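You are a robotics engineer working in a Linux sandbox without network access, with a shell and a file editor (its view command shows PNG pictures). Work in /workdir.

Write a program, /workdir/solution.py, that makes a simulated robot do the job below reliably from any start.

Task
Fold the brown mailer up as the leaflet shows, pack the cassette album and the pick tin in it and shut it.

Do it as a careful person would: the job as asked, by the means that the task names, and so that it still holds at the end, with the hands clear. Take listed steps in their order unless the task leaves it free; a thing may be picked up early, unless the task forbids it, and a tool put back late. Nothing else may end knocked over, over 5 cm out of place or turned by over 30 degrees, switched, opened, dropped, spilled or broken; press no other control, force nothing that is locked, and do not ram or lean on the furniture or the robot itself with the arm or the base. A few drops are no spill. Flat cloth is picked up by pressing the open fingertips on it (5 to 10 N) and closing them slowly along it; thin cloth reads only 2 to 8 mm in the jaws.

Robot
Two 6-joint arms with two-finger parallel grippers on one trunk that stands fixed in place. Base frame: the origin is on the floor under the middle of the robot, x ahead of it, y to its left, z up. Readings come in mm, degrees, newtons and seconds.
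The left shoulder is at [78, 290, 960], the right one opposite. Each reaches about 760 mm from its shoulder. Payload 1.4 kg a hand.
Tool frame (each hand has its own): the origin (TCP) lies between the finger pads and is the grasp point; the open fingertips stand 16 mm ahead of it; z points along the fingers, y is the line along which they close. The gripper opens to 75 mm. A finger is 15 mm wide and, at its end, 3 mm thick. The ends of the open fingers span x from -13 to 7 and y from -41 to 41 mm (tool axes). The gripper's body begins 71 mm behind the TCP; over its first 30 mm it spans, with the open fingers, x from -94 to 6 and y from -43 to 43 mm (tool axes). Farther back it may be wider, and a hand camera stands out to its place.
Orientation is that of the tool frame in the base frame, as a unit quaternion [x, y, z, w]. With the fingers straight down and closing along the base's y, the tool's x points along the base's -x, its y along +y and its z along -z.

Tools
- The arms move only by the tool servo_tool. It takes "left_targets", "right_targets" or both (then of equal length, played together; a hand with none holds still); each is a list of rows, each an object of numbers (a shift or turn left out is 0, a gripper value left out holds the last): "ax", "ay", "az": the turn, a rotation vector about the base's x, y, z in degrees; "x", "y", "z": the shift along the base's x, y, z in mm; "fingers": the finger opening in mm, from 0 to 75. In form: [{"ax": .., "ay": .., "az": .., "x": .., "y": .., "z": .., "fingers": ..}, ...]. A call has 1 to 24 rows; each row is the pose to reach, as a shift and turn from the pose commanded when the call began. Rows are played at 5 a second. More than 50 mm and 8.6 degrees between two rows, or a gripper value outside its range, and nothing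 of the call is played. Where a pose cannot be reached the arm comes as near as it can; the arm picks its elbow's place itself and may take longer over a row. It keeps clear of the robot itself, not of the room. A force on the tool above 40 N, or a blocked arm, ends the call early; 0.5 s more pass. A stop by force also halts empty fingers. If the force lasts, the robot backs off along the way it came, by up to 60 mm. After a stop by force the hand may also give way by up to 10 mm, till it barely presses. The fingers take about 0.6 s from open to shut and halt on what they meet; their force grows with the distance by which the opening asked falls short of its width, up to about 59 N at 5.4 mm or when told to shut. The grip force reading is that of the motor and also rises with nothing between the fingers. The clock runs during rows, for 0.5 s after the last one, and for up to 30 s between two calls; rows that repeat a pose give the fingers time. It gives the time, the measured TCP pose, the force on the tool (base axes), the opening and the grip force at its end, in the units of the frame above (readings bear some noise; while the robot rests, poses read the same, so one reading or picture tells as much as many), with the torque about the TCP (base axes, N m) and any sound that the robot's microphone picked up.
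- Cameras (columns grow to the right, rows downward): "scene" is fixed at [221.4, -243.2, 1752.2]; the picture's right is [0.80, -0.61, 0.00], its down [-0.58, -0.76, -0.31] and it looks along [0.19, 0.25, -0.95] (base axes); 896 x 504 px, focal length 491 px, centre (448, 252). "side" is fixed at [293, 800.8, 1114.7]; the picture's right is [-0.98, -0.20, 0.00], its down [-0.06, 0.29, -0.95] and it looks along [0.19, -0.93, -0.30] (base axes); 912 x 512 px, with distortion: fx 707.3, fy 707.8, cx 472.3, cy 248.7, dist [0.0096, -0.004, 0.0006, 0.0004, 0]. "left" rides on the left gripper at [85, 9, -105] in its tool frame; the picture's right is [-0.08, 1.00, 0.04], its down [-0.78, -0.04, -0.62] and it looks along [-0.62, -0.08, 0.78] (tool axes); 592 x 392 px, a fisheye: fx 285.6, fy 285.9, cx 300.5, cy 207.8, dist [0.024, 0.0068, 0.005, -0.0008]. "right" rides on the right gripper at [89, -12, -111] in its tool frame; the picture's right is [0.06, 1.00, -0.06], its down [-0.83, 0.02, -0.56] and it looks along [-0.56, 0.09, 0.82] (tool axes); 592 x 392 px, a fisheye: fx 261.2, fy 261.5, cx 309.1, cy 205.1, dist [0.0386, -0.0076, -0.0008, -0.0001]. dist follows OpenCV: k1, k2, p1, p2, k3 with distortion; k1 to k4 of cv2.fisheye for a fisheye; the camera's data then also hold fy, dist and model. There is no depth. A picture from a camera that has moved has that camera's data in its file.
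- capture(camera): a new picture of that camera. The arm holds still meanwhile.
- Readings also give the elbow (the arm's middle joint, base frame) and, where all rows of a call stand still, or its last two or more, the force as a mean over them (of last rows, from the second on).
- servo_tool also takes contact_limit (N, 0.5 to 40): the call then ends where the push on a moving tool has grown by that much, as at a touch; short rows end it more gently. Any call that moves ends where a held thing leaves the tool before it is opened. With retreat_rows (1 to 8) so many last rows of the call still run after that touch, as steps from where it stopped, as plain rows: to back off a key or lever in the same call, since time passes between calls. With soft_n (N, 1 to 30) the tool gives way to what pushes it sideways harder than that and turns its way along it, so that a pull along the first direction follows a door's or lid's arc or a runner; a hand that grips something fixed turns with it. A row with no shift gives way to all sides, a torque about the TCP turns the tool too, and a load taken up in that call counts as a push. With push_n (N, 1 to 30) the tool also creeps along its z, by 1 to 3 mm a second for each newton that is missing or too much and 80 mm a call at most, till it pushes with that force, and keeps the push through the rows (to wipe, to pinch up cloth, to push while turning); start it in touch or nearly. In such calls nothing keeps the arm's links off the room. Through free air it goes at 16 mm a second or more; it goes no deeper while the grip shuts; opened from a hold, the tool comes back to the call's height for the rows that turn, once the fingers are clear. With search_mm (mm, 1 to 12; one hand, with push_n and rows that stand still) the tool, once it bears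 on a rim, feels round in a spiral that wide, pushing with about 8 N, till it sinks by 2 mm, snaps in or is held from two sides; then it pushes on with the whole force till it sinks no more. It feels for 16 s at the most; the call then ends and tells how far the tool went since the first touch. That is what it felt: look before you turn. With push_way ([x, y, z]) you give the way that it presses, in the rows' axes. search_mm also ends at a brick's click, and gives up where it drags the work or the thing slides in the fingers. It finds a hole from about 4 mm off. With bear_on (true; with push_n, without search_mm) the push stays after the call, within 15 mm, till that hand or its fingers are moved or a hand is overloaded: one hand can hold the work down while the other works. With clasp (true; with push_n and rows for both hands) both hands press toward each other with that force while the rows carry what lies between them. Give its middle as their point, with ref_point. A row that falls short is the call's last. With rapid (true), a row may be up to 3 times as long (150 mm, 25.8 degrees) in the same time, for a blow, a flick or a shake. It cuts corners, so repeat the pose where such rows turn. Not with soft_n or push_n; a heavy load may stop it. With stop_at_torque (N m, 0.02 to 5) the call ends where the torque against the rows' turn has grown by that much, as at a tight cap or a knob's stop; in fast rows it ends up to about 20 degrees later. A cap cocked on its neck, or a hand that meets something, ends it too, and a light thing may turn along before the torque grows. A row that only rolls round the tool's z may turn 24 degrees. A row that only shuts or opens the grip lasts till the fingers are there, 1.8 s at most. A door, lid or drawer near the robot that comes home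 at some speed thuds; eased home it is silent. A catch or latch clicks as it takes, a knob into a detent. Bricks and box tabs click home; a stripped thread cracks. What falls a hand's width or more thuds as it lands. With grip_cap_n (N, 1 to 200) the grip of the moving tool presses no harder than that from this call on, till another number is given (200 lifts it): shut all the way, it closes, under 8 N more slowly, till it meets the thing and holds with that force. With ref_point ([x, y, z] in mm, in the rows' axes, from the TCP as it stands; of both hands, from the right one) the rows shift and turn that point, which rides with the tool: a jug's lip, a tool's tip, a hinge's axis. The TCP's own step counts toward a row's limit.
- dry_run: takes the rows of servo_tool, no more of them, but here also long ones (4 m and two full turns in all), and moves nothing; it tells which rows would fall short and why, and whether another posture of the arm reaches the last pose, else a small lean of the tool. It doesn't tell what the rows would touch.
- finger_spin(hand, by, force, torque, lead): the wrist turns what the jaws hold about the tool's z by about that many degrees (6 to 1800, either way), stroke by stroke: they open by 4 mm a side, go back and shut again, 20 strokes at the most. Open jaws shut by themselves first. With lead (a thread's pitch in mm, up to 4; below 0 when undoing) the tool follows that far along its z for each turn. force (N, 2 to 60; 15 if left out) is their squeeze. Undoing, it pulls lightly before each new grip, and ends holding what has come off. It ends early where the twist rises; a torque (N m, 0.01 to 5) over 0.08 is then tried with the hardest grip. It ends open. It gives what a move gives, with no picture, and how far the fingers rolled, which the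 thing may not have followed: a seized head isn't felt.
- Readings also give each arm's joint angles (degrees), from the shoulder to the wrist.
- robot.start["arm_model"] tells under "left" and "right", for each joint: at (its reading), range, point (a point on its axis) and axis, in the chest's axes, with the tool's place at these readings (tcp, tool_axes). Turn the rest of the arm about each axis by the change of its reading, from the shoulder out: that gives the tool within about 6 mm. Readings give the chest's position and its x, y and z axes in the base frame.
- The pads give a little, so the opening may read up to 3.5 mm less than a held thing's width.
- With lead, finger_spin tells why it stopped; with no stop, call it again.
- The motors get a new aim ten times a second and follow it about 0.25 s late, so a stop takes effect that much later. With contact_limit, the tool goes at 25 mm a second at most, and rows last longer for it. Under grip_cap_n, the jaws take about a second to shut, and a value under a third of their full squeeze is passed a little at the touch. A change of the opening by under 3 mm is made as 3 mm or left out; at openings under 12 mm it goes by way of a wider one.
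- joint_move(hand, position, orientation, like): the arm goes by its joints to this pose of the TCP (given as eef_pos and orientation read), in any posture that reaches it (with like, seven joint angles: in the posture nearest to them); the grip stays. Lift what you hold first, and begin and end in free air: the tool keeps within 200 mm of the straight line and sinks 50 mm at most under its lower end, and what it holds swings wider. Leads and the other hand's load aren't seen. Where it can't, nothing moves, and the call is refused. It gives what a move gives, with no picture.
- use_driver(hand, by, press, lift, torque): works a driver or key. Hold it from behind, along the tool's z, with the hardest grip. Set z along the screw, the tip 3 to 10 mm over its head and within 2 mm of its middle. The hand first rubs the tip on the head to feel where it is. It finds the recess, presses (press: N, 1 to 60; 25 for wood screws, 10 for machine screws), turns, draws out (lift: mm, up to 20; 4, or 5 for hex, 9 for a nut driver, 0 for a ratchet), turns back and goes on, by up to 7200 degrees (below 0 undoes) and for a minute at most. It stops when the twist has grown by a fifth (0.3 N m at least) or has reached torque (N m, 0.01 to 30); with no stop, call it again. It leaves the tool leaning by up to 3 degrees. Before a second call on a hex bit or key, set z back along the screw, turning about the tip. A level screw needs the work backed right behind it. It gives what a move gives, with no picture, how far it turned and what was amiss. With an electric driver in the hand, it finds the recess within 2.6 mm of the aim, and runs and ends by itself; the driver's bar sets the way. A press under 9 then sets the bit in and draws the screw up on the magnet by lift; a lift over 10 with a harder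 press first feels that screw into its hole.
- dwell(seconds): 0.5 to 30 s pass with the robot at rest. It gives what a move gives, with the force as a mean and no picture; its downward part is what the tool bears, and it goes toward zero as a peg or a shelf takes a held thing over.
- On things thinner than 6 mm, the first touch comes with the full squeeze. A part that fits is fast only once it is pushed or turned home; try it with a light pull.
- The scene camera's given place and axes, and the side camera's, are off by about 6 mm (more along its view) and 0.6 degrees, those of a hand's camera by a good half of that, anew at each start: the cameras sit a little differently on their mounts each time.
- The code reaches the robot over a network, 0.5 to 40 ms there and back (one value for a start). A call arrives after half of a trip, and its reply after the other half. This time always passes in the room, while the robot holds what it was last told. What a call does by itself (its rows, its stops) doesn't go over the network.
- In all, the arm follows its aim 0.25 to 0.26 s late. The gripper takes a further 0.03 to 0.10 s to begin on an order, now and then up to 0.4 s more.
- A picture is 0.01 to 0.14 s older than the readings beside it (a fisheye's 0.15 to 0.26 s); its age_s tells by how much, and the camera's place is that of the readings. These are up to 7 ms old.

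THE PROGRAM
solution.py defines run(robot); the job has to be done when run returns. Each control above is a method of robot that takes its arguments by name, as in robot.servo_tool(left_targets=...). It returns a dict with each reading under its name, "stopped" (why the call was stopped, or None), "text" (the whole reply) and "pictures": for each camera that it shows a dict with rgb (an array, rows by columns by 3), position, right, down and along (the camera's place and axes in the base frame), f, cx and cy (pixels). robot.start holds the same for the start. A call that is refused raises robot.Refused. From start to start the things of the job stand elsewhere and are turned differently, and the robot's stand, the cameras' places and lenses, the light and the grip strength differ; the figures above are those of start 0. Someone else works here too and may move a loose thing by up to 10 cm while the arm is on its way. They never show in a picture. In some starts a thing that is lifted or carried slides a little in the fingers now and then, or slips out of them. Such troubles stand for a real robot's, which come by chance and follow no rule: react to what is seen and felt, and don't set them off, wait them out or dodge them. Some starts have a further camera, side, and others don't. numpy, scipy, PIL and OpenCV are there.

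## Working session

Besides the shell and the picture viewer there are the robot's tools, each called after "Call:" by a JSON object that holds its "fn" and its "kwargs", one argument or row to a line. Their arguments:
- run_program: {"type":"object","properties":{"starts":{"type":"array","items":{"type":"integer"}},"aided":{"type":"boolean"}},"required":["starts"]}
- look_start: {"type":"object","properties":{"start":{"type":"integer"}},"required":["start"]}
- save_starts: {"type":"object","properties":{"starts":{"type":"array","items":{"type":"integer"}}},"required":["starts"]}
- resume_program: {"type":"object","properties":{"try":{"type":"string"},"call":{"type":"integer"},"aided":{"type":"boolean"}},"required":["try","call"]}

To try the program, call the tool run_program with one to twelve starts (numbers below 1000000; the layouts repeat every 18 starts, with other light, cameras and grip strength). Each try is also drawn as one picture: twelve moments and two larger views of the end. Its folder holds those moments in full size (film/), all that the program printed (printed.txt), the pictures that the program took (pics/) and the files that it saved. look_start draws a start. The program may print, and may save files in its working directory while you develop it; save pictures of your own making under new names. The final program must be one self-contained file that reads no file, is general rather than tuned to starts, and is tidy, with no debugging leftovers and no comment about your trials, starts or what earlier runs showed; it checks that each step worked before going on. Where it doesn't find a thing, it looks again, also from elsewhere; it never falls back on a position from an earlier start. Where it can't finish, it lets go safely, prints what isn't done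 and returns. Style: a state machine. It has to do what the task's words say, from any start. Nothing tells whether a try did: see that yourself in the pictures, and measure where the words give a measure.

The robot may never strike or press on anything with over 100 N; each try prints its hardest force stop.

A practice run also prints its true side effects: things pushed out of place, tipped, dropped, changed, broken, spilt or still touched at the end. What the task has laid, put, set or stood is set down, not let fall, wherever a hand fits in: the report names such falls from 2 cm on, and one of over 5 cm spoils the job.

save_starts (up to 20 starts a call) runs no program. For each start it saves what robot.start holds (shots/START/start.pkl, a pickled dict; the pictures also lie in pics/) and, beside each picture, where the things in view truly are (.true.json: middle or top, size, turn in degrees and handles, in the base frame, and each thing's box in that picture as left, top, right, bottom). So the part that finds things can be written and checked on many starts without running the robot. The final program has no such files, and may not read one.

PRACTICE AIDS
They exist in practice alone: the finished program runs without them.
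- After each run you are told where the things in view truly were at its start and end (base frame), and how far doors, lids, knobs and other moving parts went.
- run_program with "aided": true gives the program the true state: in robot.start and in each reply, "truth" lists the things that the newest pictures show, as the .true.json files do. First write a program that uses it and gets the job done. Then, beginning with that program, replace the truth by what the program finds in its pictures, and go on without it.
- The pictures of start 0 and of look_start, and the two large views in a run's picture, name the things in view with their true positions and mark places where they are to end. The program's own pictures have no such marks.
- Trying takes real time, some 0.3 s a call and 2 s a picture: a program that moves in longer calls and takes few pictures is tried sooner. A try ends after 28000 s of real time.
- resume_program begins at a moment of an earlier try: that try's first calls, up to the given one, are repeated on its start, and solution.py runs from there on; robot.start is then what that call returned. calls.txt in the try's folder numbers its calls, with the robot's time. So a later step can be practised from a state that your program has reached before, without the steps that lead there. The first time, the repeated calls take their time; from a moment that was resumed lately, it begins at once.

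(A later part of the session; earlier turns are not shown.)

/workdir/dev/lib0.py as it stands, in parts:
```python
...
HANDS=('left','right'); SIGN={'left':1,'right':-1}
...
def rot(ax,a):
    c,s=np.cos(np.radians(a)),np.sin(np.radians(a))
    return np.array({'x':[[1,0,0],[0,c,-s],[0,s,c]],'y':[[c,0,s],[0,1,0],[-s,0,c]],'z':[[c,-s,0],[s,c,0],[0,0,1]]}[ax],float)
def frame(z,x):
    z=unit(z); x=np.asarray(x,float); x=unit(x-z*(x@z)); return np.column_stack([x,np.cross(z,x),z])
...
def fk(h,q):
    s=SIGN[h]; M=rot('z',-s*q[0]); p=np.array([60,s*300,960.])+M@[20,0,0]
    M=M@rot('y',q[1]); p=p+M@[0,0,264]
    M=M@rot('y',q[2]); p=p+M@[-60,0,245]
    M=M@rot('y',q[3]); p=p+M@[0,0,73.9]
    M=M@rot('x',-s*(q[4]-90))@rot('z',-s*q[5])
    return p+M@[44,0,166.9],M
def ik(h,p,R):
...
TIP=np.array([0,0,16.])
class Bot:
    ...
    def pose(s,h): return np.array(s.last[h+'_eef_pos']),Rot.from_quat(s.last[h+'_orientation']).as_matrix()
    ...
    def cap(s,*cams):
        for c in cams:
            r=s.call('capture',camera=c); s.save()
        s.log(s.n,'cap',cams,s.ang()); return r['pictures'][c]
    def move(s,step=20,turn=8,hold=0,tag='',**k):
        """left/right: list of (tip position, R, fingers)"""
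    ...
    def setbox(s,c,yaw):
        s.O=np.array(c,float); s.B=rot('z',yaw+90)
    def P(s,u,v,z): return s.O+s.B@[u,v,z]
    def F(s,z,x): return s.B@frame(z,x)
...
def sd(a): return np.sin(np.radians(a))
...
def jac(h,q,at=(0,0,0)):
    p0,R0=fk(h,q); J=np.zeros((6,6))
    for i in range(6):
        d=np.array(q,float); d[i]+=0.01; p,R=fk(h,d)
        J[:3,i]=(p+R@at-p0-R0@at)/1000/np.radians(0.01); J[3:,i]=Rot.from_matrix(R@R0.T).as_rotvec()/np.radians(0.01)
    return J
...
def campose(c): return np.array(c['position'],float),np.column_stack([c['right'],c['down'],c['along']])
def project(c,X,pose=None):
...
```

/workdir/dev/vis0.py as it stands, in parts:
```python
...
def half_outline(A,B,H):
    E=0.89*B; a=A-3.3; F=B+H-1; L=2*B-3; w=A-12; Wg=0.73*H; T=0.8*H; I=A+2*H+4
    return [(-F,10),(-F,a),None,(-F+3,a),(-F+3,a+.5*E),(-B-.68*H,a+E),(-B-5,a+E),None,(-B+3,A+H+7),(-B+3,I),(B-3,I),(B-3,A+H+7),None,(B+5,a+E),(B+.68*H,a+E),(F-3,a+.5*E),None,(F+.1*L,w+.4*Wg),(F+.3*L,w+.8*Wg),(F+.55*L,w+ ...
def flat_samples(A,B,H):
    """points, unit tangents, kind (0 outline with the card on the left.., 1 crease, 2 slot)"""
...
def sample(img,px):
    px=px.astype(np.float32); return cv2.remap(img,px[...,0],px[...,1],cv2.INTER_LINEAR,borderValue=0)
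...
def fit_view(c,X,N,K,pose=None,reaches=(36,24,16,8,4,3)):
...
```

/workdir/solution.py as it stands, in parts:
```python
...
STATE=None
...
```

```bash
cd /workdir && cat dev/vis0.py && cat dev/t1.py && cat dev/e3.py && cat dev/mk.sh dev/last.sh dev/mont.py
```

```text
from scipy.optimize import least_squares
def half_outline(A,B,H):
    E=0.89*B; a=A-3.3; F=B+H-1; L=2*B-3; w=A-12; Wg=0.73*H; T=0.8*H; I=A+2*H+4
    return [(-F,10),(-F,a),None,(-F+3,a),(-F+3,a+.5*E),(-B-.68*H,a+E),(-B-5,a+E),None,(-B+3,A+H+7),(-B+3,I),(B-3,I),(B-3,A+H+7),None,(B+5,a+E),(B+.68*H,a+E),(F-3,a+.5*E),None,(F+.1*L,w+.4*Wg),(F+.3*L,w+.8*Wg),(F+.55*L,w+Wg),(F+.8*L,w+Wg),(F+.92*L,w+.7*Wg),(F+.97*L,w),None,(F+L+3,w),(F+L+.6*T,w),(F+L+.9*T,w-6),(F+L+T,w-18),(F+L+T,0)]
def flat_samples(A,B,H):
    """points, unit tangents, kind (0 outline with the card on the left.., 1 crease, 2 slot)"""
    o=half_outline(A,B,H); o0=half_outline(98,57,59); F=B+H-1; L=2*B-3
    seg=[(o[i],o[i+1],0,max(1,int(np.hypot(*np.subtract(o0[i],o0[i+1]))/7))) for i in range(len(o)-1) if o[i] and o[i+1]]
    seg+=[((-B,0),(-B,A-8),1,10),((B,0),(B,A-8),1,10),((F,0),(F,A-16),1,8),((F+L,0),(F+L,A-16),1,8),((-F+5,A-3.3),(-B-5,A-3.3),1,5),((B+5,A-3.3),(F-5,A-3.3),1,5)]
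    seg+=[((s*.5*B-8,A-6.6),(s*.5*B+8,A-6.6),2,4) for s in(1,-1)]
    P=[];T=[];K=[]
    for a,b,k,n in seg:
        a=np.array(a,float);b=np.array(b,float); t=(np.arange(n)+.5)/n; d=unit(b-a)
        for m in(1,-1):
            P.append((a+np.outer(t,b-a))*[1,m]); T.append(np.tile(np.array([-d[1],d[0]])*[1,m],(n,1))); K+=[k]*n
    P=np.vstack(P);T=np.vstack(T)
    return np.c_[P,np.full(len(P),3.)],np.c_[T,np.zeros(len(P))],np.array(K)
def sample(img,px):
    px=px.astype(np.float32); return cv2.remap(img,px[...,0],px[...,1],cv2.INTER_LINEAR,borderValue=0)
def normals(c,pose,X,N):
    a=project(c,X,pose); t=project(c,X+np.cross([0,0,1],N),pose)-a; n=np.c_[t[:,1],-t[:,0]]; n/=np.linalg.norm(n,axis=1)[:,None]+1e-9
    s=((project(c,X+N,pose)-a)*n).sum(1); return a,n*np.sign(s)[:,None],np.abs(s)
def prep(c):
    im=cv2.GaussianBlur(c['rgb'].astype(np.float32),(0,0),0.8); c['log']=np.log(im+6); c['ok']=cv2.erode((cv2.morphologyEx(im.max(2),cv2.MORPH_CLOSE,np.ones((7,7)))>0.4*np.percentile(im.max(2),75)).astype(np.float32),np.ones((5,5)))
def match(c,pose,X,N,K,reach):
    a,n,sc=normals(c,pose,X,N); M=reach+6; s=np.arange(-M,M+1.); t=np.c_[-n[:,1],n[:,0]]
    px=a[:,None]+s[None,:,None]*n[:,None]
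    prof=np.mean([sample(c['log'],px+k*t[:,None]) for k in(-2,0,2)],0); ok=sample(c['ok'],px)>.99
    ch=np.stack([prof[...,0]-prof[...,1],prof[...,2]-prof[...,1]],-1)
    o=K==0; ins=ch[o][:,:M//2][ok[o][:,:M//2]]; out=ch[o][:,-M//2:][ok[o][:,-M//2:]]
    mi,mo=np.median(ins,0),np.median(out,0); r=np.vstack([ins-mi,out-mo]); r=r[np.linalg.norm(r,axis=1)<np.percentile(np.linalg.norm(r,axis=1),70)]
    w=np.linalg.solve(np.cov(r.T)+1e-5*np.eye(2),mo-mi); v=np.clip((ch-mi)@w/((mo-mi)@w),0,1)
    if reach>5:
        cum=np.cumsum((0.5-v)*ok,1); k=cum.argmax(1); i=np.arange(len(k))
        good=o&(cum[i,k]>1)&(cum[i,k]-cum[:,-1]>1)&ok[i,np.minimum(k+2,2*M)]&ok[i,np.maximum(k-2,0)]
        return a+n*(s[k]+.5)[:,None],n,good,X
    band=((project(c,X-[0,0,3],pose)-a)*n).sum(1); ridge=(K>0)|(band>0.6)
    g=prof.mean(2); rd=(np.minimum(g[:,:-8],g[:,8:])-g[:,4:-4])+0.5*((g[:,:-8]+g[:,8:])/2-g[:,4:-4])
    st=0.2*(v[:,5:-3]+v[:,6:-2]-v[:,3:-5]-v[:,2:-6])-0.12
    e=np.where(ridge[:,None],rd,st); k=e[:,1:-1].argmax(1)+1; i=np.arange(len(k))
    off=s[4:-4][k]+np.clip(0.5*(e[i,k-1]-e[i,k+1])/(e[i,k-1]-2*e[i,k]+e[i,k+1]-1e-9),-1,1)
    good=ok.all(1)&(e[i,k]>0.03)&(np.abs(off)<=reach)
    return a+n*off[:,None],n,good,X-np.outer(ridge&(K==0),[0,0,1.5])
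def fit_view(c,X,N,K,pose=None,reaches=(36,24,16,8,4,3)):
    prep(c); p0,R0=pose or campose(c); x=np.zeros(6); piv=p0+R0[:,2]*150
    def ps(x):
        Q=Rot.from_rotvec(np.radians(x[3:])).as_matrix(); return piv+Q@(p0-piv)+x[:3],Q@R0
    for reach in reaches:
        m,n,g,Y=match(c,ps(x),X,N,K,reach); sc=max(0.7,reach/6)
        res=lambda x:np.r_[((project(c,Y[g],ps(x))-m[g])*n[g]).sum(1)/sc,x/[15,15,15,5,5,5]]
        o=least_squares(res,x,loss='cauchy'); x=o.x
    return ps(x),(m,n,g,Y,o.fun[:-6]*sc)
import sys
exec(open('dev/lib0.py').read());exec(open('dev/vis0.py').read())
np.set_printoptions(precision=1,suppress=True,linewidth=170)
D=pickle.load(open('runs/013_start0/data.pkl','rb'))
O=np.array([386.4,23.2,737.2]);B=rot('z',-2.9)
X,N,K=flat_samples(98,56.5,59); Xl=X; X=O+X@B.T; N=N@B.T
S=4
v,u=np.mgrid[240:-20:-1/S,-130:290:1/S]
acc=0;wt=1e-20
for h,L,c in D[1:]:
    pose,(m,n,g,Y,r)=fit_view(c,X,N,K)
    q=np.median(np.abs(r)); print(g.sum(),round(q,2),end=' | ')
    if q>0.6: continue
    for sg in(1,-1):
        G=O+np.stack([u,sg*v,0*u+3],-1)@B.T; px=project(c,G,pose); d=pose[0]-G; dist=np.linalg.norm(d,axis=-1)
        w=(d[...,2]/dist**2*200)**8*sample(cv2.erode(c['ok'],np.ones((9,9))),px)
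        acc=acc+w[...,None]*sample(c['rgb'].astype(np.float32),px); wt=wt+w
im=(acc/wt[...,None]*1.25).clip(0,255).astype(np.uint8)[:,:,::-1].copy()
for p in Xl: cv2.circle(im,(int((p[0]+130)*S),int((240-p[1])*S)),2,(255,0,0),-1)
for a in range(-120,290,20): cv2.putText(im,str(a),((a+130)*S,12),0,.4,(0,0,0)); im[:25,(a+130)*S]=0
for a in range(0,240,20): cv2.putText(im,str(a),(0,(240-a)*S),0,.4,(0,0,0)); im[(240-a)*S,:30]=0
cv2.imwrite('v/a.png',im)
def run(robot):
    b=Bot(robot,STATE); t=b.truth['brown mailer']; b.setbox(t['centre'][:2]+[t['foot_top_z'][0]],t['yaw']); P,F=b.P,b.F
    park={h:(np.array([280,SIGN[h]*420,930.]),frame([0,0,-1],[-1,0,0]),75) for h in HANDS}
    b.move(step=45,**park); data=[('scene',None,b.cap('scene'))]
    rng=np.random.default_rng(1)
    for h in HANDS:
        s=SIGN[h]
        poses=[(P(-40,0,200),F([-sd(12),0,-1],[-1,0,0])),(P(120,0,160),F([0,0,-1],[-1,0,0]))]
        while len(poses)<24:
            poses.append((P(rng.uniform(-100,130),s*rng.uniform(-30,170),rng.uniform(50,170)),F([rng.uniform(-.3,.6),-s*rng.uniform(-.2,.9),-1],rot('z',-s*rng.uniform(-20,110))@[-1,0,0])))
            if ik(h,poses[-1][0]-poses[-1][1]@TIP,poses[-1][1])[1]<8: poses.pop()
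        for i,(p,R) in enumerate(poses):
            if ik(h,p-R@TIP,R)[1]<3: continue
            b.move(step=40,hold=1,**{h:(p,R,[75,0,40][i%3])}); data.append((h,{k:v for k,v in b.last.items() if k!='pictures'},b.cap(h)))
        b.move(step=40,**{h:(P(0,s*150,170),None)})
        b.move(step=40,**{h:park[h]})
    pickle.dump(data,open('data.pkl','wb'))
#!/bin/bash
# usage: mk.sh exp.py [run call]
cd /workdir
{ cat dev/lib0.py; if [ -n "$2" ]; then python3 -c "
import json,glob
d=glob.glob('runs/$2*')[0]
r=[x for x in json.load(open(d+'/rec.json')) if x['n']==$3][0]
print('STATE=',dict(n=r['n'],cmd=r['cmd']))"; else echo "STATE=None"; fi; cat $1; } > solution.py
#!/bin/bash
cd /workdir; d=$(ls -d runs/* | tail -1); echo $d; cut -c1-${1:-200} $d/log.txt; ls $d/pics | grep png | sed 's/.png//' | tr '\n' ' '
import sys,glob,cv2,numpy as np
# mont.py run cols height names...
d=glob.glob(f'/workdir/runs/{sys.argv[1]}*')[0]; cols=int(sys.argv[2]); H=int(sys.argv[3]); ims=[]
for n in sys.argv[4:]:
    crop=None
    if ':' in n: n,c=n.split(':'); crop=list(map(int,c.split(',')))
    for f in sorted(glob.glob(f'{d}/{n}.png') or glob.glob(f'{d}/pics/{n}.png')):
        im=cv2.imread(f)
        if crop: im=im[crop[1]:crop[3],crop[0]:crop[2]]
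        im=cv2.resize(im,(int(im.shape[1]*H/im.shape[0]),H),interpolation=cv2.INTER_AREA if H<im.shape[0] else cv2.INTER_CUBIC)
        im=(255*(im/255.)**0.75).astype(np.uint8)
        cv2.putText(im,f.split('/')[-1][:-4],(4,16),0,0.5,(0,255,255),1); ims.append(im)
rows=[np.hstack(ims[i:i+cols]) for i in range(0,len(ims),cols)]; W=max(r.shape[1] for r in rows)
cv2.imwrite('/workdir/v/a.png',np.vstack([np.pad(r,((0,0),(0,W-r.shape[1]),(0,0))) for r in rows]))
```

View /workdir/start0/pics/000_scene.png

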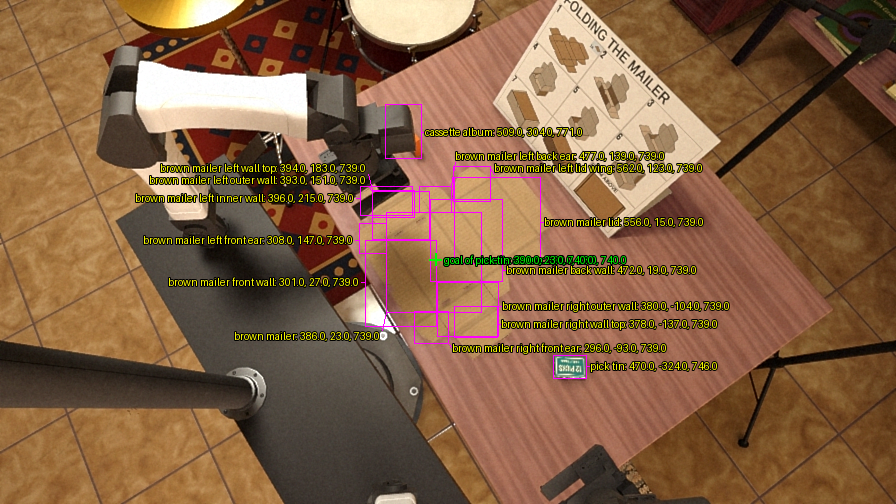

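```bash
cd /workdir && ls runs/013_start0/pics | grep png | head -60 | tr '\n' ' '; python3 dev/mont.py 013_start0 3 330 001_scene 002_left 003_left 004_left 026_right 027_right 2>&1 | tail -1; python3 - <<'E'
import json
t=json.load(open('/workdir/shots/0/pics/000_scene.true.json'))
for x in (t if isinstance(t,list) else t.get('things',t)): print(x)
E
```

```text
000_left.png 000_right.png 000_scene.png 000_side.png 002_scene.png 004_left.png 006_left.png 009_left.png 011_left.png 013_left.png 015_left.png 018_left.png 020_left.png 022_left.png 025_left.png 027_left.png 029_left.png 032_left.png 034_left.png 036_left.png 039_left.png 041_left.png 044_left.png 046_left.png 048_left.png 051_left.png 053_left.png 058_right.png 060_right.png 063_right.png 065_right.png 067_right.png 070_right.png 072_right.png 074_right.png 077_right.png 079_right.png 082_right.png 084_right.png 087_right.png 089_right.png 091_right.png 094_right.png 096_right.png 098_right.png 101_right.png 103_right.png 106_right.png 108_right.png {'name': 'brown mailer', 'centre': [386.0, 23.0, 739.0], 'size': [196.0, 113.0, 3.0], 'yaw': -93.0, 'tilt': 0, 'foot_top_z': [737.0, 740.0], 'box': [386, 212, 481, 312]}
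{'name': 'cassette album', 'centre': [509.0, 304.0, 771.0], 'size': [118.0, 17.0, 68.0], 'yaw': -88.0, 'tilt': 0, 'foot_top_z': [737.0, 805.0], 'box': [385, 104, 421, 158]}
{'name': 'brown mailer inside', 'top': [390.0, 23.0, 740.0], 'size': [152.0, 86.0], 'yaw': -93.0}
{'name': 'pick tin', 'centre': [470.0, -324.0, 746.0], 'size': [62.0, 41.0, 17.0], 'yaw': 140.0, 'tilt': 0, 'foot_top_z': [737.0, 754.0], 'box': [553, 355, 586, 378]}
{'name': 'brown mailer left front ear', 'centre': [308.0, 147.0, 739.0], 'handles': [[313.0, 167.0, 739.0]], 'moves': 'turns', 'axis': [1.0, -0.05, 0.0], 'pivot': [305.0, 122.0, 739.0], 'now': -0.0, 'shut_open': [90.0, 0.0], 'box': [359, 223, 386, 253]}
{'name': 'brown mailer left outer wall', 'centre': [393.0, 151.0, 739.0], 'moves': 'turns', 'axis': [1.0, -0.05, 0.0], 'pivot': [391.0, 121.0, 739.0], 'now': -0.0, 'shut_open': [90.0, 0.0], 'box': [372, 191, 429, 239]}
{'name': 'brown mailer left wall top', 'centre': [394.0, 183.0, 739.0], 'moves': 'turns', 'axis': [1.0, -0.05, 0.0], 'pivot': [394.0, 180.0, 739.0], 'now': 0.0, 'shut_open': [90.0, 0.0], 'box': [372, 190, 414, 217]}
{'name': 'brown mailer front wall', 'centre': [301.0, 27.0, 739.0], 'moves': 'turns', 'axis': [0.05, 1.0, 0.0], 'pivot': [330.0, 26.0, 739.0], 'now': 0.0, 'shut_open': [90.0, 0.0], 'box': [365, 240, 436, 326]}
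{'name': 'brown mailer left inner wall', 'centre': [396.0, 215.0, 739.0], 'handles': [[397.0, 236.0, 739.0]], 'moves': 'turns', 'axis': [1.0, -0.05, 0.0], 'pivot': [395.0, 186.0, 739.0], 'now': 0.0, 'shut_open': [90.0, 0.0], 'box': [360, 186, 412, 215]}
{'name': 'brown mailer left back ear', 'centre': [477.0, 139.0, 739.0], 'handles': [[474.0, 159.0, 739.0]], 'moves': 'turns', 'axis': [1.0, -0.05, 0.0], 'pivot': [477.0, 114.0, 739.0], 'now': 0.0, 'shut_open': [90.0, 0.0], 'box': [419, 186, 451, 212]}
{'name': 'brown mailer back wall', 'centre': [472.0, 19.0, 739.0], 'moves': 'turns', 'axis': [-0.05, -1.0, 0.0], 'pivot': [443.0, 20.0, 739.0], 'now': -0.0, 'shut_open': [90.0, 0.0], 'box': [430, 199, 502, 281]}
{'name': 'brown mailer right front ear', 'centre': [296.0, -93.0, 739.0], 'handles': [[299.0, -113.0, 739.0]], 'moves': 'turns', 'axis': [-1.0, 0.05, 0.0], 'pivot': [295.0, -67.0, 739.0], 'now': -0.0, 'shut_open': [90.0, 0.0], 'box': [414, 311, 448, 343]}
{'name': 'brown mailer right outer wall', 'centre': [380.0, -104.0, 739.0], 'moves': 'turns', 'axis': [-1.0, 0.05, 0.0], 'pivot': [382.0, -75.0, 739.0], 'now': -0.0, 'shut_open': [90.0, 0.0], 'box': [437, 282, 498, 336]}
{'name': 'brown mailer left lid wing', 'centre': [562.0, 123.0, 739.0], 'handles': [[575.0, 142.0, 739.0]], 'moves': 'turns', 'axis': [1.0, -0.05, 0.0], 'pivot': [559.0, 102.0, 739.0], 'now': 0.0, 'shut_open': [90.0, 0.0], 'box': [453, 166, 490, 201]}
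{'name': 'brown mailer lid', 'centre': [556.0, 15.0, 739.0], 'moves': 'turns', 'axis': [-0.05, -1.0, 0.0], 'pivot': [501.0, 17.0, 739.0], 'now': -0.0, 'shut_open': [90.0, 0.0], 'box': [454, 177, 540, 263]}
{'name': 'brown mailer right wall top', 'centre': [378.0, -137.0, 739.0], 'moves': 'turns', 'axis': [-1.0, 0.05, 0.0], 'pivot': [379.0, -133.0, 739.0], 'now': 0.0, 'shut_open': [90.0, 0.0], 'box': [454, 306, 497, 337]}
```

```bash
cd /workdir && python3 dev/mont.py 013_start0 2 392 002_scene 004_left 006_left 009_left 058_right 060_right 2>&1 | tail -1
```

```text
(no output)
```

View /workdir/v/a.png

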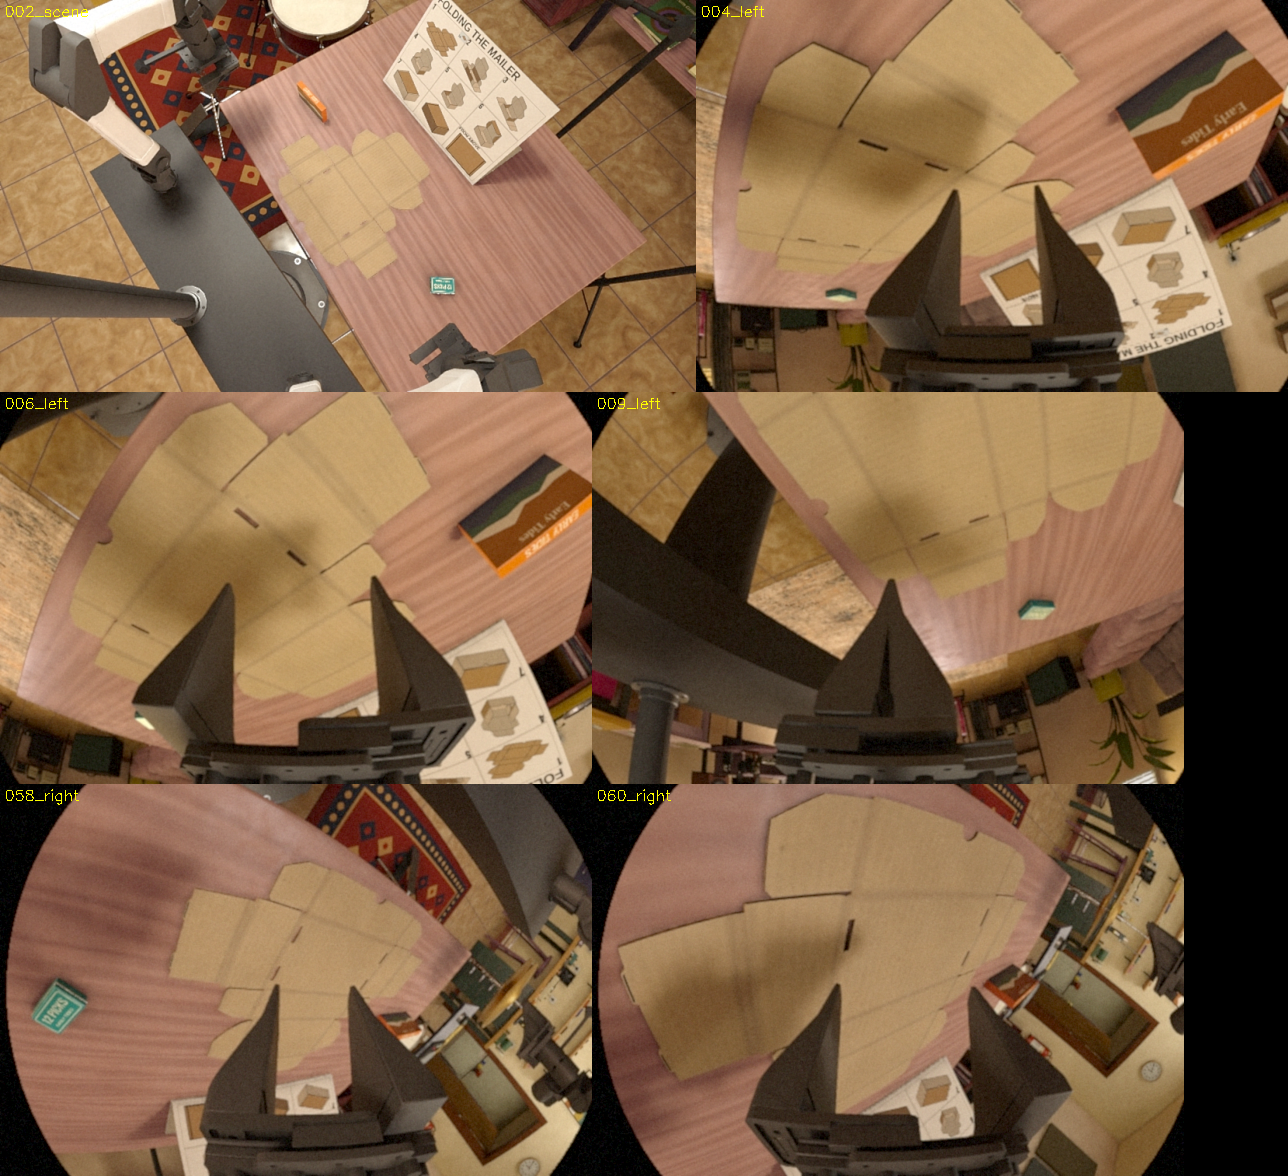

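```bash
cd /workdir && cat > dev/t1.py <<'E'
import sys
exec(open('dev/lib0.py').read());exec(open('dev/vis0.py').read())
np.set_printoptions(precision=1,suppress=True,linewidth=170)
st=sys.argv[1]
D=pickle.load(open(f'runs/013_start{st}/data.pkl','rb'))
O,B,dims={'0':(np.array([386.4,23.2,737.2]),rot('z',-2.9),(98,56.5,59)),'2':(np.array([336,31,730.]),rot('z',7),(97,59,56))}[st]
X,N,K=flat_samples(*dims); Xl=X; X=O+X@B.T; N=N@B.T
S=4
v,u=np.mgrid[240:-20:-1/S,-130:290:1/S]
ims=[];ws=[]
for h,L,c in D[1:]:
    pose,(m,n,g,Y,r)=fit_view(c,X,N,K)
    q=np.median(np.abs(r)); print(g.sum(),round(q,2),end=' | ')
    if q>0.6 or g.sum()<120: continue
    for sg in(1,-1):
        G=O+np.stack([u,sg*v,0*u+3],-1)@B.T; px=project(c,G,pose); d=pose[0]-G; dist=np.linalg.norm(d,axis=-1)
        w=(d[...,2]/dist**2*200)**4*sample(cv2.erode(c['ok'],np.ones((9,9))),px)
        ims.append(sample(c['rgb'],px)); ws.append(w.astype(np.float16))
acc=0;wt=1e-20
for i,w in zip(ims,ws): w=w.astype(np.float32); acc=acc+w[...,None]*i; wt=wt+w
im=(acc/wt[...,None]*1.25).clip(0,255).astype(np.uint8)[:,:,::-1].copy()
for p in Xl: cv2.circle(im,(int((p[0]+130)*S),int((240-p[1])*S)),2,(255,0,0),-1)
for a in range(-120,290,20): cv2.putText(im,str(a),((a+130)*S,12),0,.4,(0,0,0)); im[:25,(a+130)*S]=0
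for a in range(0,240,20): cv2.putText(im,str(a),(0,(240-a)*S),0,.4,(0,0,0)); im[(240-a)*S,:30]=0
cv2.imwrite('v/a.png',im)
E
python3 dev/t1.py 0
```

```text
218 0.5 | 197 0.44 | 168 0.43 | 162 0.41 | 179 0.35 | 187 0.49 | 197 0.63 | 191 0.46 | 187 0.46 | 220 0.37 | 178 0.52 | 255 0.47 | 118 0.64 | 139 0.64 | 207 0.46 | 193 0.35 | 204 0.64 | 122 0.7 | 205 0.43 | 88 0.49 | 170 0.36 | 181 0.63 | 228 0.42 | 230 0.37 | 148 0.64 | 169 0.52 | 181 0.43 | 228 0.4 | 169 0.64 | 223 0.51 | 214 0.44 | 218 0.47 | 163 0.56 | 125 0.58 | 214 0.44 | 249 0.5 | 171 0.49 | 237 0.44 | 131 0.52 | 228 0.37 | 197 0.56 | 156 0.68 | 230 0.43 | 216 0.49 | 
```

View /workdir/v/a.png

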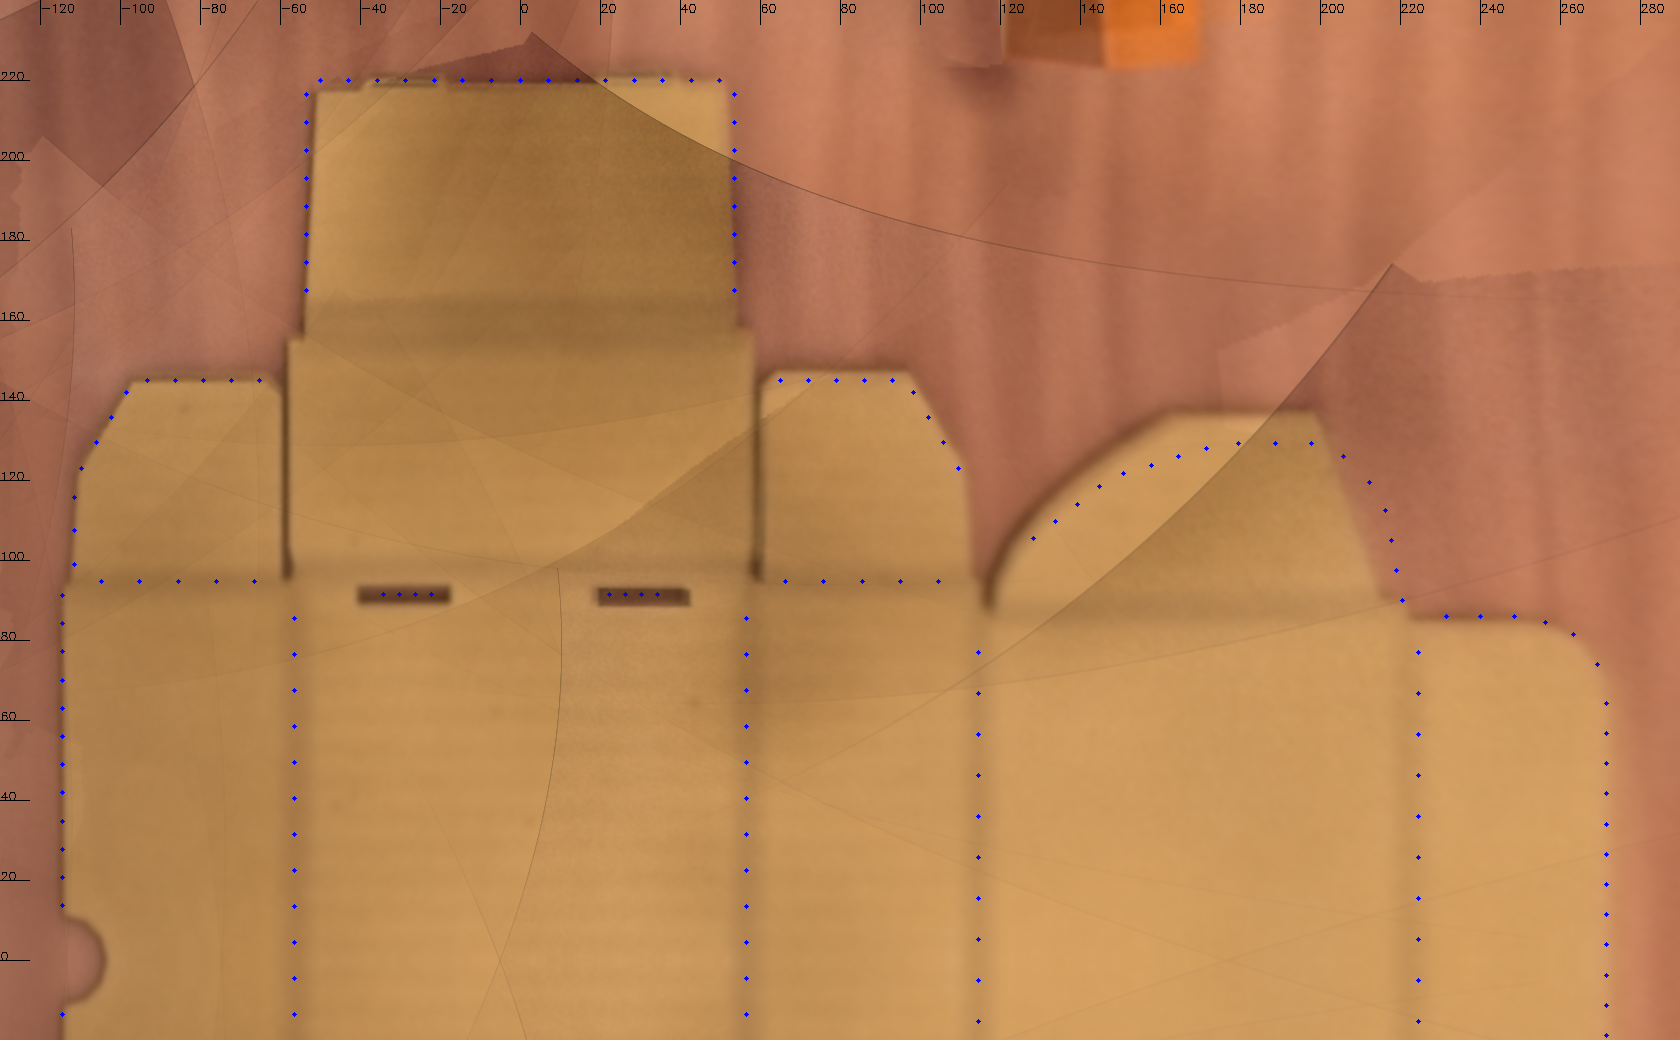

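```bash
cd /workdir && python3 - <<'E'
s=open('dev/vis0.py').read()
a=s.index('def half_outline'); b=s.index('def flat_samples')
s=s[:a]+'''def half_outline(A,B,H):
    E=0.89*B; a=A-3.3; F=B+H-1; L=2*B-4; w=A-11; Wg=0.83*H; T=0.81*H; I=A+2*H+1.5
    return [(-F,12),(-F,a),None,(-F+2,a),(-F+3.5,a+.56*E),(-B-.68*H,a+E),(-B-7,a+E),None,(-B+2.5,A+H+7),(-B+5,I),(-.52*B-12,I),None,(-.52*B+12,I),(.52*B-12,I),None,(.52*B+12,I),(B-5,I),(B-2.5,A+H+7),None,(B+7,a+E),(B+.68*H,a+E),(F-3.5,a+.56*E),None,(F+.1*H,w+.26*Wg),(F+.25*H,w+.54*Wg),(F+.49*H,w+.8*Wg),(F+.8*H,w+Wg),(F+L-.45*H,w+Wg),(F+L-.17*H,w+3),None,(F+L+3,w-1.5),(F+L+.6*T,w-1.5),(F+L+.88*T,w-7),(F+L+T,w-20),(F+L+T,0)]
'''+s[b:]
open('dev/vis0.py','w').write(s)
E
python3 - <<'E'
import json,glob,numpy as np
np.set_printoptions(precision=1,suppress=True,linewidth=170)
for st in range(18):
    T={}
    for f in glob.glob(f'/workdir/shots/{st}/pics/*.true.json'):
        t=json.load(open(f))
        for x in (t if isinstance(t,list) else t.get('things',t)): T[x['name'].replace('brown mailer ','')]=x
    m=T['brown mailer']; y=np.radians(m['yaw']+90); R=np.array([[np.cos(y),-np.sin(y)],[np.sin(y),np.cos(y)]]); L=lambda p:(np.array(p[:2])-m['centre'][:2])@R
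    o=f"{st} {m['size'][:2]} "
    for n in ('front wall','lid','tuck flap','left lid wing','right lid wing','left wall top','right wall top','left inner wall','left front ear'):
        if n in T:
            x=T[n]; o+=''.join(w[0] for w in n.split())+str(L(x['pivot']))+str(L(x['centre'])-L(x['pivot']))+(str(L(x['handles'][0])-L(x['pivot'])) if 'handles' in x else '')+' '
    if st in(0,2,3,7,11): print(o.replace('  ',' '))
E
python3 dev/t1.py 2
```

```text
0 [196.0, 113.0] fw[-56.1  0.1][-29.  -0.5] l[115.2  0. ][55.  0.9] llw[168.6 87.9][ 1.9 21.1][13.9 40.8] lwt[ -0.2 157.2][-0.2 3. ] rwt[  1.2 -156.2][-0.8 -4. ] liw[ 0.5 163.2][-0.5 29. ][-0.6 50. ] lfe[-86.1 94.6][ 1.7 25.1][ 5.6 45.4] 
2 [194.0, 118.0] lwt[ -0.5 152.2][-0.6 3.1] rwt[  1.4 -152.3][-0.4 -3. ] liw[ -0.6 159.3][-0.7 27.3][-0.3 46.4] lfe[-87.3 93.3][ 1.2 26. ][ 4.7 46.8] 
3 [201.0, 111.0] fw[-56.1  0.9][-27.1 -0.1] lwt[ 0.9 156.3][0.3 4. ] rwt[ -0.9 -156.3][-0.2 -3. ] liw[ 1.4 163.3][-0.1 27.1][ 0.3 47.1] lfe[-83.4 98.1][ 1.7 24.9][ 5.1 44.8] 
7 [201.0, 112.0] fw[-55.7  0.7][-29.4  0.1] lwt[ 1.8 160.1][-0.5 3.1] rwt[ -0.8 -160.3][-0.5 -3. ] liw[ 0.9 166.4][ 1.1 29.3][ 0.8 50.6] lfe[-85.4 97.3][ 2.4 25. ][ 6. 45.6] 
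11 [187.0, 111.0] fw[-55. -0.][-26.8  0.2] llw[163.4 80.6][ 1.9 19.2][13.7 37.9] lwt[ 1.1 147.6][0.5 3.1] rwt[ -1.6 -148.5][ 0.4 -3.6] liw[ 1.2 154.3][ 0.2 26.8][ 0.8 45.6] 
158 0.32 | 162 0.33 | 152 0.42 | 133 0.41 | 126 0.32 | 169 0.42 | 138 0.33 | 135 0.33 | 155 0.46 | 165 0.4 | 202 0.46 | 171 0.39 | 195 0.36 | 67 0.68 | 159 0.48 | 206 0.37 | 135 0.39 | 145 0.64 | 179 0.32 | 164 0.54 | 180 0.47 | 130 0.5 | 182 0.44 | 133 0.41 | 193 0.56 | 188 0.55 | 171 0.3 | 168 0.23 | 136 0.63 | 146 0.5 | 151 0.22 | 193 0.44 | 145 0.44 | 189 0.37 | 190 0.43 | 205 0.26 | 166 0.41 | 122 0.65 | 170 0.28 | 203 0.4 | 145 0.39 | 205 0.36 | 123 0.67 | 209 0.28 | 180 0.44 | 
```

View /workdir/v/a.png

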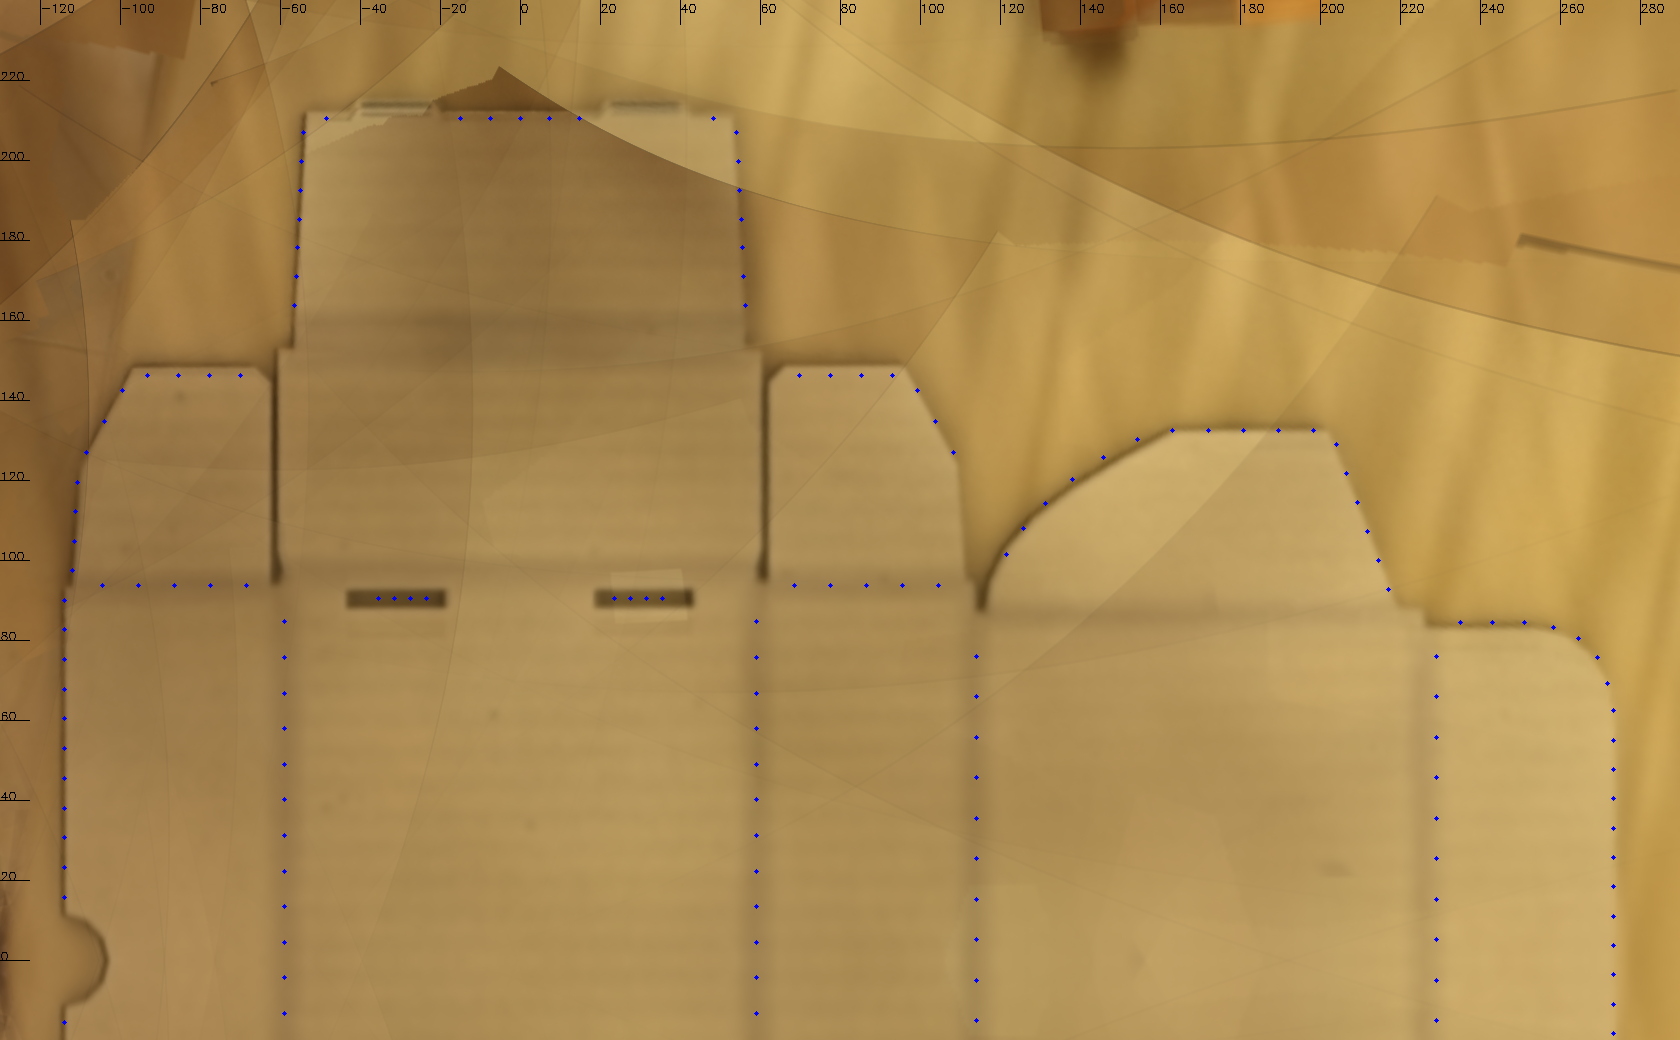

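```bash
cd /workdir && sed -i 's/E=0.89\*B; a=A-3.3; F=B+H-1; L=2\*B-4/E=0.92*B; a=A-3.3; F=B+H-1; L=2*B-5/; s/F=B+H-1; L=2\*B-3$/F=B+H-1; L=2*B-5/; s/T=0.81\*H; I=A+2\*H+1.5/T=0.83*H; I=A+2*H+2.5/' dev/vis0.py && cat > dev/t2.py <<'E'
import sys
exec(open('dev/lib0.py').read());exec(open('dev/vis0.py').read())
np.set_printoptions(precision=2,suppress=True,linewidth=170)
for st in '02':
    D=pickle.load(open(f'runs/013_start{st}/data.pkl','rb'))
    O,B,dims={'0':(np.array([386.4,23.2,737.2]),rot('z',-2.9),(98,56.5,59)),'2':(np.array([336,31,730.]),rot('z',7),(97,59,55.5))}[st]
    X,N,K=flat_samples(*dims); X=O+X@B.T; N=N@B.T; out=[]
    for h,L,c in D[1:]:
        pose,(m,n,g,Y,r)=fit_view(c,X,N,K)
        q=np.median(np.abs(r))
        p=np.array(L[h+'_eef_pos']);R=Rot.from_quat(L[h+'_orientation']).as_matrix(); cp,cR=campose(c)
        out.append(dict(h=h,ok=q<0.6 and g.sum()>120,q=np.array(L[h+'_joint angles']),p=p,R=R,mount=(R.T@(cp-p),R.T@cR),pose=pose,m=m[g],n=n[g],Y=Y[g],c={k:v for k,v in c.items() if k in('f','fy','cx','cy','dist','model')},gap=L[h+'_finger_gap']))
    pickle.dump(out,open(f'v/views{st}.pkl','wb'))
    for h in HANDS:
        V=[v for v in out if v['h']==h]; print(st,h,V[0]['mount'][0],V[5]['mount'][0],sum(v['ok'] for v in V),len(V))
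E
python3 dev/t2.py; cat > dev/t3.py <<'E'
import sys
exec(open('dev/lib0.py').read());exec(open('dev/vis0.py').read())
np.set_printoptions(precision=2,suppress=True,linewidth=170)
def grav(h,q):
    J=jac(h,q,(0,0,-100)); return -J[2]
for st in '02':
  out=pickle.load(open(f'v/views{st}.pkl','rb'))
  for h in HANDS:
    V=[v for v in out if v['h']==h]
    for i,v in enumerate(V): v['q']=ik(h,v['p'],v['R'])[0]; v['g']=grav(h,v['q']); v['d']=np.sign(v['q']-V[i-1]['q']) if i else np.zeros(6)
    V=[v for v in V if v['ok']]
    for name,use in (('off',[0]),('off+grav',[0,1]),('off+gravsign',[0,2]),('off+dir',[0,3]),('off+gain',[0,4]),('off+grav+sign',[0,1,2]),('all',[0,1,2,3,4])):
        def cam(x,v):
            f=[np.ones(6),v['g']*5,np.tanh(v['g']*200),v['d'],(v['q']-V[0]['q'])/50]
            dq=sum(x[6+6*j:12+6*j]*f[k] for j,k in enumerate(use))
            p,R=fk(h,v['q']+dq); return p+R@(v['mount'][0]+x[:3]),R@Rot.from_rotvec(np.radians(x[3:6])).as_matrix()@v['mount'][1]
        def res(x): return np.r_[np.concatenate([((project(v['c'],v['Y'],cam(x,v))-v['m'])*v['n']).sum(1) for v in V]),x*np.r_[[.5]*3,[3]*3,[.5]*(len(x)-6)]]
        o=least_squares(res,np.zeros(6+6*len(use)),loss='soft_l1'); x=o.x
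        E=[]
        for v in V:
            p,R=cam(x,v); t=v['mount'][1].T@(TIP-v['mount'][0]); E.append(np.r_[v['pose'][0]+v['pose'][1]@t-p-R@t,np.degrees(Rot.from_matrix(v['pose'][1]@R.T).as_rotvec())])
        print(st,h,name,'px',np.median(np.abs(o.fun)).round(2),'rms',np.sqrt(np.mean(np.square(E),0)))
        if name in('off','off+grav+sign'): print(x.reshape(-1,6))
E
python3 dev/t3.py
```

```text
0 left [  84.58    8.84 -104.73] [  84.92    8.45 -105.36] 19 22
0 right [  88.82  -12.03 -110.72] [  89.16  -11.86 -110.58] 22 22
2 left [  81.17    4.75 -105.82] [  81.03    4.49 -105.99] 20 23
2 right [  85.6    -6.62 -106.53] [  85.88   -7.23 -106.79] 20 22
0 left off px 3.36 rms [3.46 3.51 1.98 0.87 1.18 0.91]
[[  1.09   2.42 -18.1   -0.39   0.19   0.23]
 [  1.25   0.62   2.8   -5.88   1.77  -1.85]]
0 left off+grav px 2.97 rms [3.13 3.19 2.38 0.75 0.9  0.94]
0 left off+gravsign px 3.32 rms [3.51 3.29 1.81 0.77 0.97 1.14]
0 left off+dir px 2.15 rms [2.54 3.4  2.28 0.62 0.82 0.75]
0 left off+gain px 2.7 rms [3.22 2.58 1.34 0.51 0.89 0.93]
0 left off+grav+sign px 2.81 rms [3.17 3.13 2.14 0.55 0.86 1.01]
[[ 7.91  0.49 -5.78 -0.47  0.88  0.4 ]
 [ 1.28 -1.06  2.85 -3.25  1.85 -1.49]
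 [-0.    0.96 -4.45  7.03  5.66 10.34]
 [-0.   -1.06  2.85  0.57  0.01  0.12]]
0 left all px 1.23 rms [2.05 2.72 1.67 0.38 0.38 0.39]
0 right off px 1.63 rms [1.81 2.42 1.12 0.75 0.52 0.44]
[[-7.19 -5.13 -1.94 -0.15  1.06  0.02]
 [-1.32 -0.16  2.26 -2.11 -2.26  1.03]]
0 right off+grav px 1.39 rms [1.74 2.11 1.32 0.51 0.36 0.46]
0 right off+gravsign px 1.37 rms [1.84 1.91 0.91 0.53 0.36 0.5 ]
0 right off+dir px 0.96 rms [1.23 1.78 0.92 0.4  0.3  0.28]
0 right off+gain px 1.4 rms [1.79 1.64 1.   0.53 0.38 0.36]
0 right off+grav+sign px 1.29 rms [1.78 1.95 1.11 0.46 0.33 0.54]
[[-4.75 -4.61 -1.32 -0.08  0.8   0.04]
 [-1.32  0.47  0.8  -1.32 -2.26  0.93]
 [ 0.   -0.39 -0.31 -0.35 -0.11 -6.77]
 [-0.    0.47  0.8   0.4   0.11  0.86]]
0 right all px 0.89 rms [1.26 1.63 0.88 0.38 0.29 0.32]
2 left off px 2.29 rms [3.69 5.38 3.25 0.81 0.84 0.58]
[[-9.    7.96 -4.82  0.04  0.28  0.  ]
 [-0.46  1.18  0.77 -0.18  0.41 -3.96]]
2 left off+grav px 1.48 rms [2.7  3.76 3.52 0.62 0.62 0.6 ]
2 left off+gravsign px 1.7 rms [3.61 3.43 2.15 0.82 0.84 0.54]
2 left off+dir px 1.79 rms [3.18 3.73 2.39 0.65 0.45 0.71]
2 left off+gain px 1.16 rms [2.33 2.45 1.98 0.62 0.48 0.69]
2 left off+grav+sign px 1.42 rms [2.61 3.86 3.48 0.62 0.57 0.6 ]
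[[-3.99  5.62  3.25  0.15 -0.19 -0.05]
 [-0.41  1.41 -0.18  3.27  0.76 -3.96]
 [-0.   -0.74 -1.85  3.16  1.58  9.97]
 [ 0.    1.41 -0.18  0.4  -0.06 -0.55]]
2 left all px 0.9 rms [1.95 2.51 1.62 0.65 0.38 0.58]
2 right off px 2.45 rms [2.66 3.5  1.86 0.85 0.69 0.45]
[[-7.04 -1.15 -0.91 -0.65  0.47  0.08]
 [ 0.06  0.98 -0.18  1.28  3.24  4.09]]
2 right off+grav px 1.81 rms [2.39 2.94 2.94 0.63 0.54 0.43]
2 right off+gravsign px 1.64 rms [2.84 2.36 1.75 0.58 0.62 0.6 ]
2 right off+dir px 1.3 rms [1.62 2.49 2.37 0.42 0.63 0.39]
2 right off+gain px 1.46 rms [2.2  2.07 1.76 0.61 0.57 0.59]
2 right off+grav+sign px 1.42 rms [2.46 2.35 2.62 0.47 0.48 0.45]
[[-3.19  0.63 -1.15 -0.35  0.54 -0.12]
 [-0.01  1.39 -0.35  1.66  3.11  4.38]
 [-0.   -0.79 -0.59 -0.76 -0.7  -1.87]
 [-0.    1.39 -0.35  0.74  0.49  0.66]]
2 right all px 0.9 rms [1.62 1.4  1.52 0.46 0.51 0.41]
```

```bash
cd /workdir && cat > dev/e3.py <<'E'
def run(robot):
    b=Bot(robot,STATE); t=b.truth['brown mailer']; b.setbox(t['centre'][:2]+[t['foot_top_z'][0]],t['yaw']); P,F=b.P,b.F
    park={h:(np.array([280,SIGN[h]*420,930.]),frame([0,0,-1],[-1,0,0]),75) for h in HANDS}
    b.move(step=45,**park); data=[('scene',None,b.cap('scene'))]
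    rng=np.random.default_rng(2)
    for h in HANDS:
        s=SIGN[h]; home=(P(0,s*20,90),F([0.1,-s*.3,-1],rot('z',-s*50)@[-1,0,0]))
        poses=[(P(-40,0,200),F([-sd(12),0,-1],[-1,0,0]))]
        while len(poses)<40:
            if len(poses)%5==1: poses.append(home); continue
            poses.append((P(rng.uniform(-80,110),s*rng.uniform(-40,120),rng.uniform(40,140)),F([rng.uniform(-.4,.7),-s*rng.uniform(-.4,.9),-1],rot('z',-s*rng.uniform(-20,110))@[-1,0,0])))
            R=poses[-1][1]
            if ik(h,poses[-1][0]-R@TIP,R)[1]<8 or (poses[-1][0]+R@[85,0,-120])[2]-b.O[2]<140: poses.pop()
        for i,(p,R) in enumerate(poses):
            if ik(h,p-R@TIP,R)[1]<3: continue
            b.move(step=40,hold=5,**{h:(p,R,[75,0,40][i%3])}); data.append((h,{k:v for k,v in b.last.items() if k!='pictures'},b.cap(h)))
        b.move(step=40,**{h:(P(0,s*150,170),None)})
        b.move(step=40,**{h:park[h]})
    pickle.dump(data,open('data.pkl','wb'))
E
dev/mk.sh dev/e3.py
```

```text
(no output)
```

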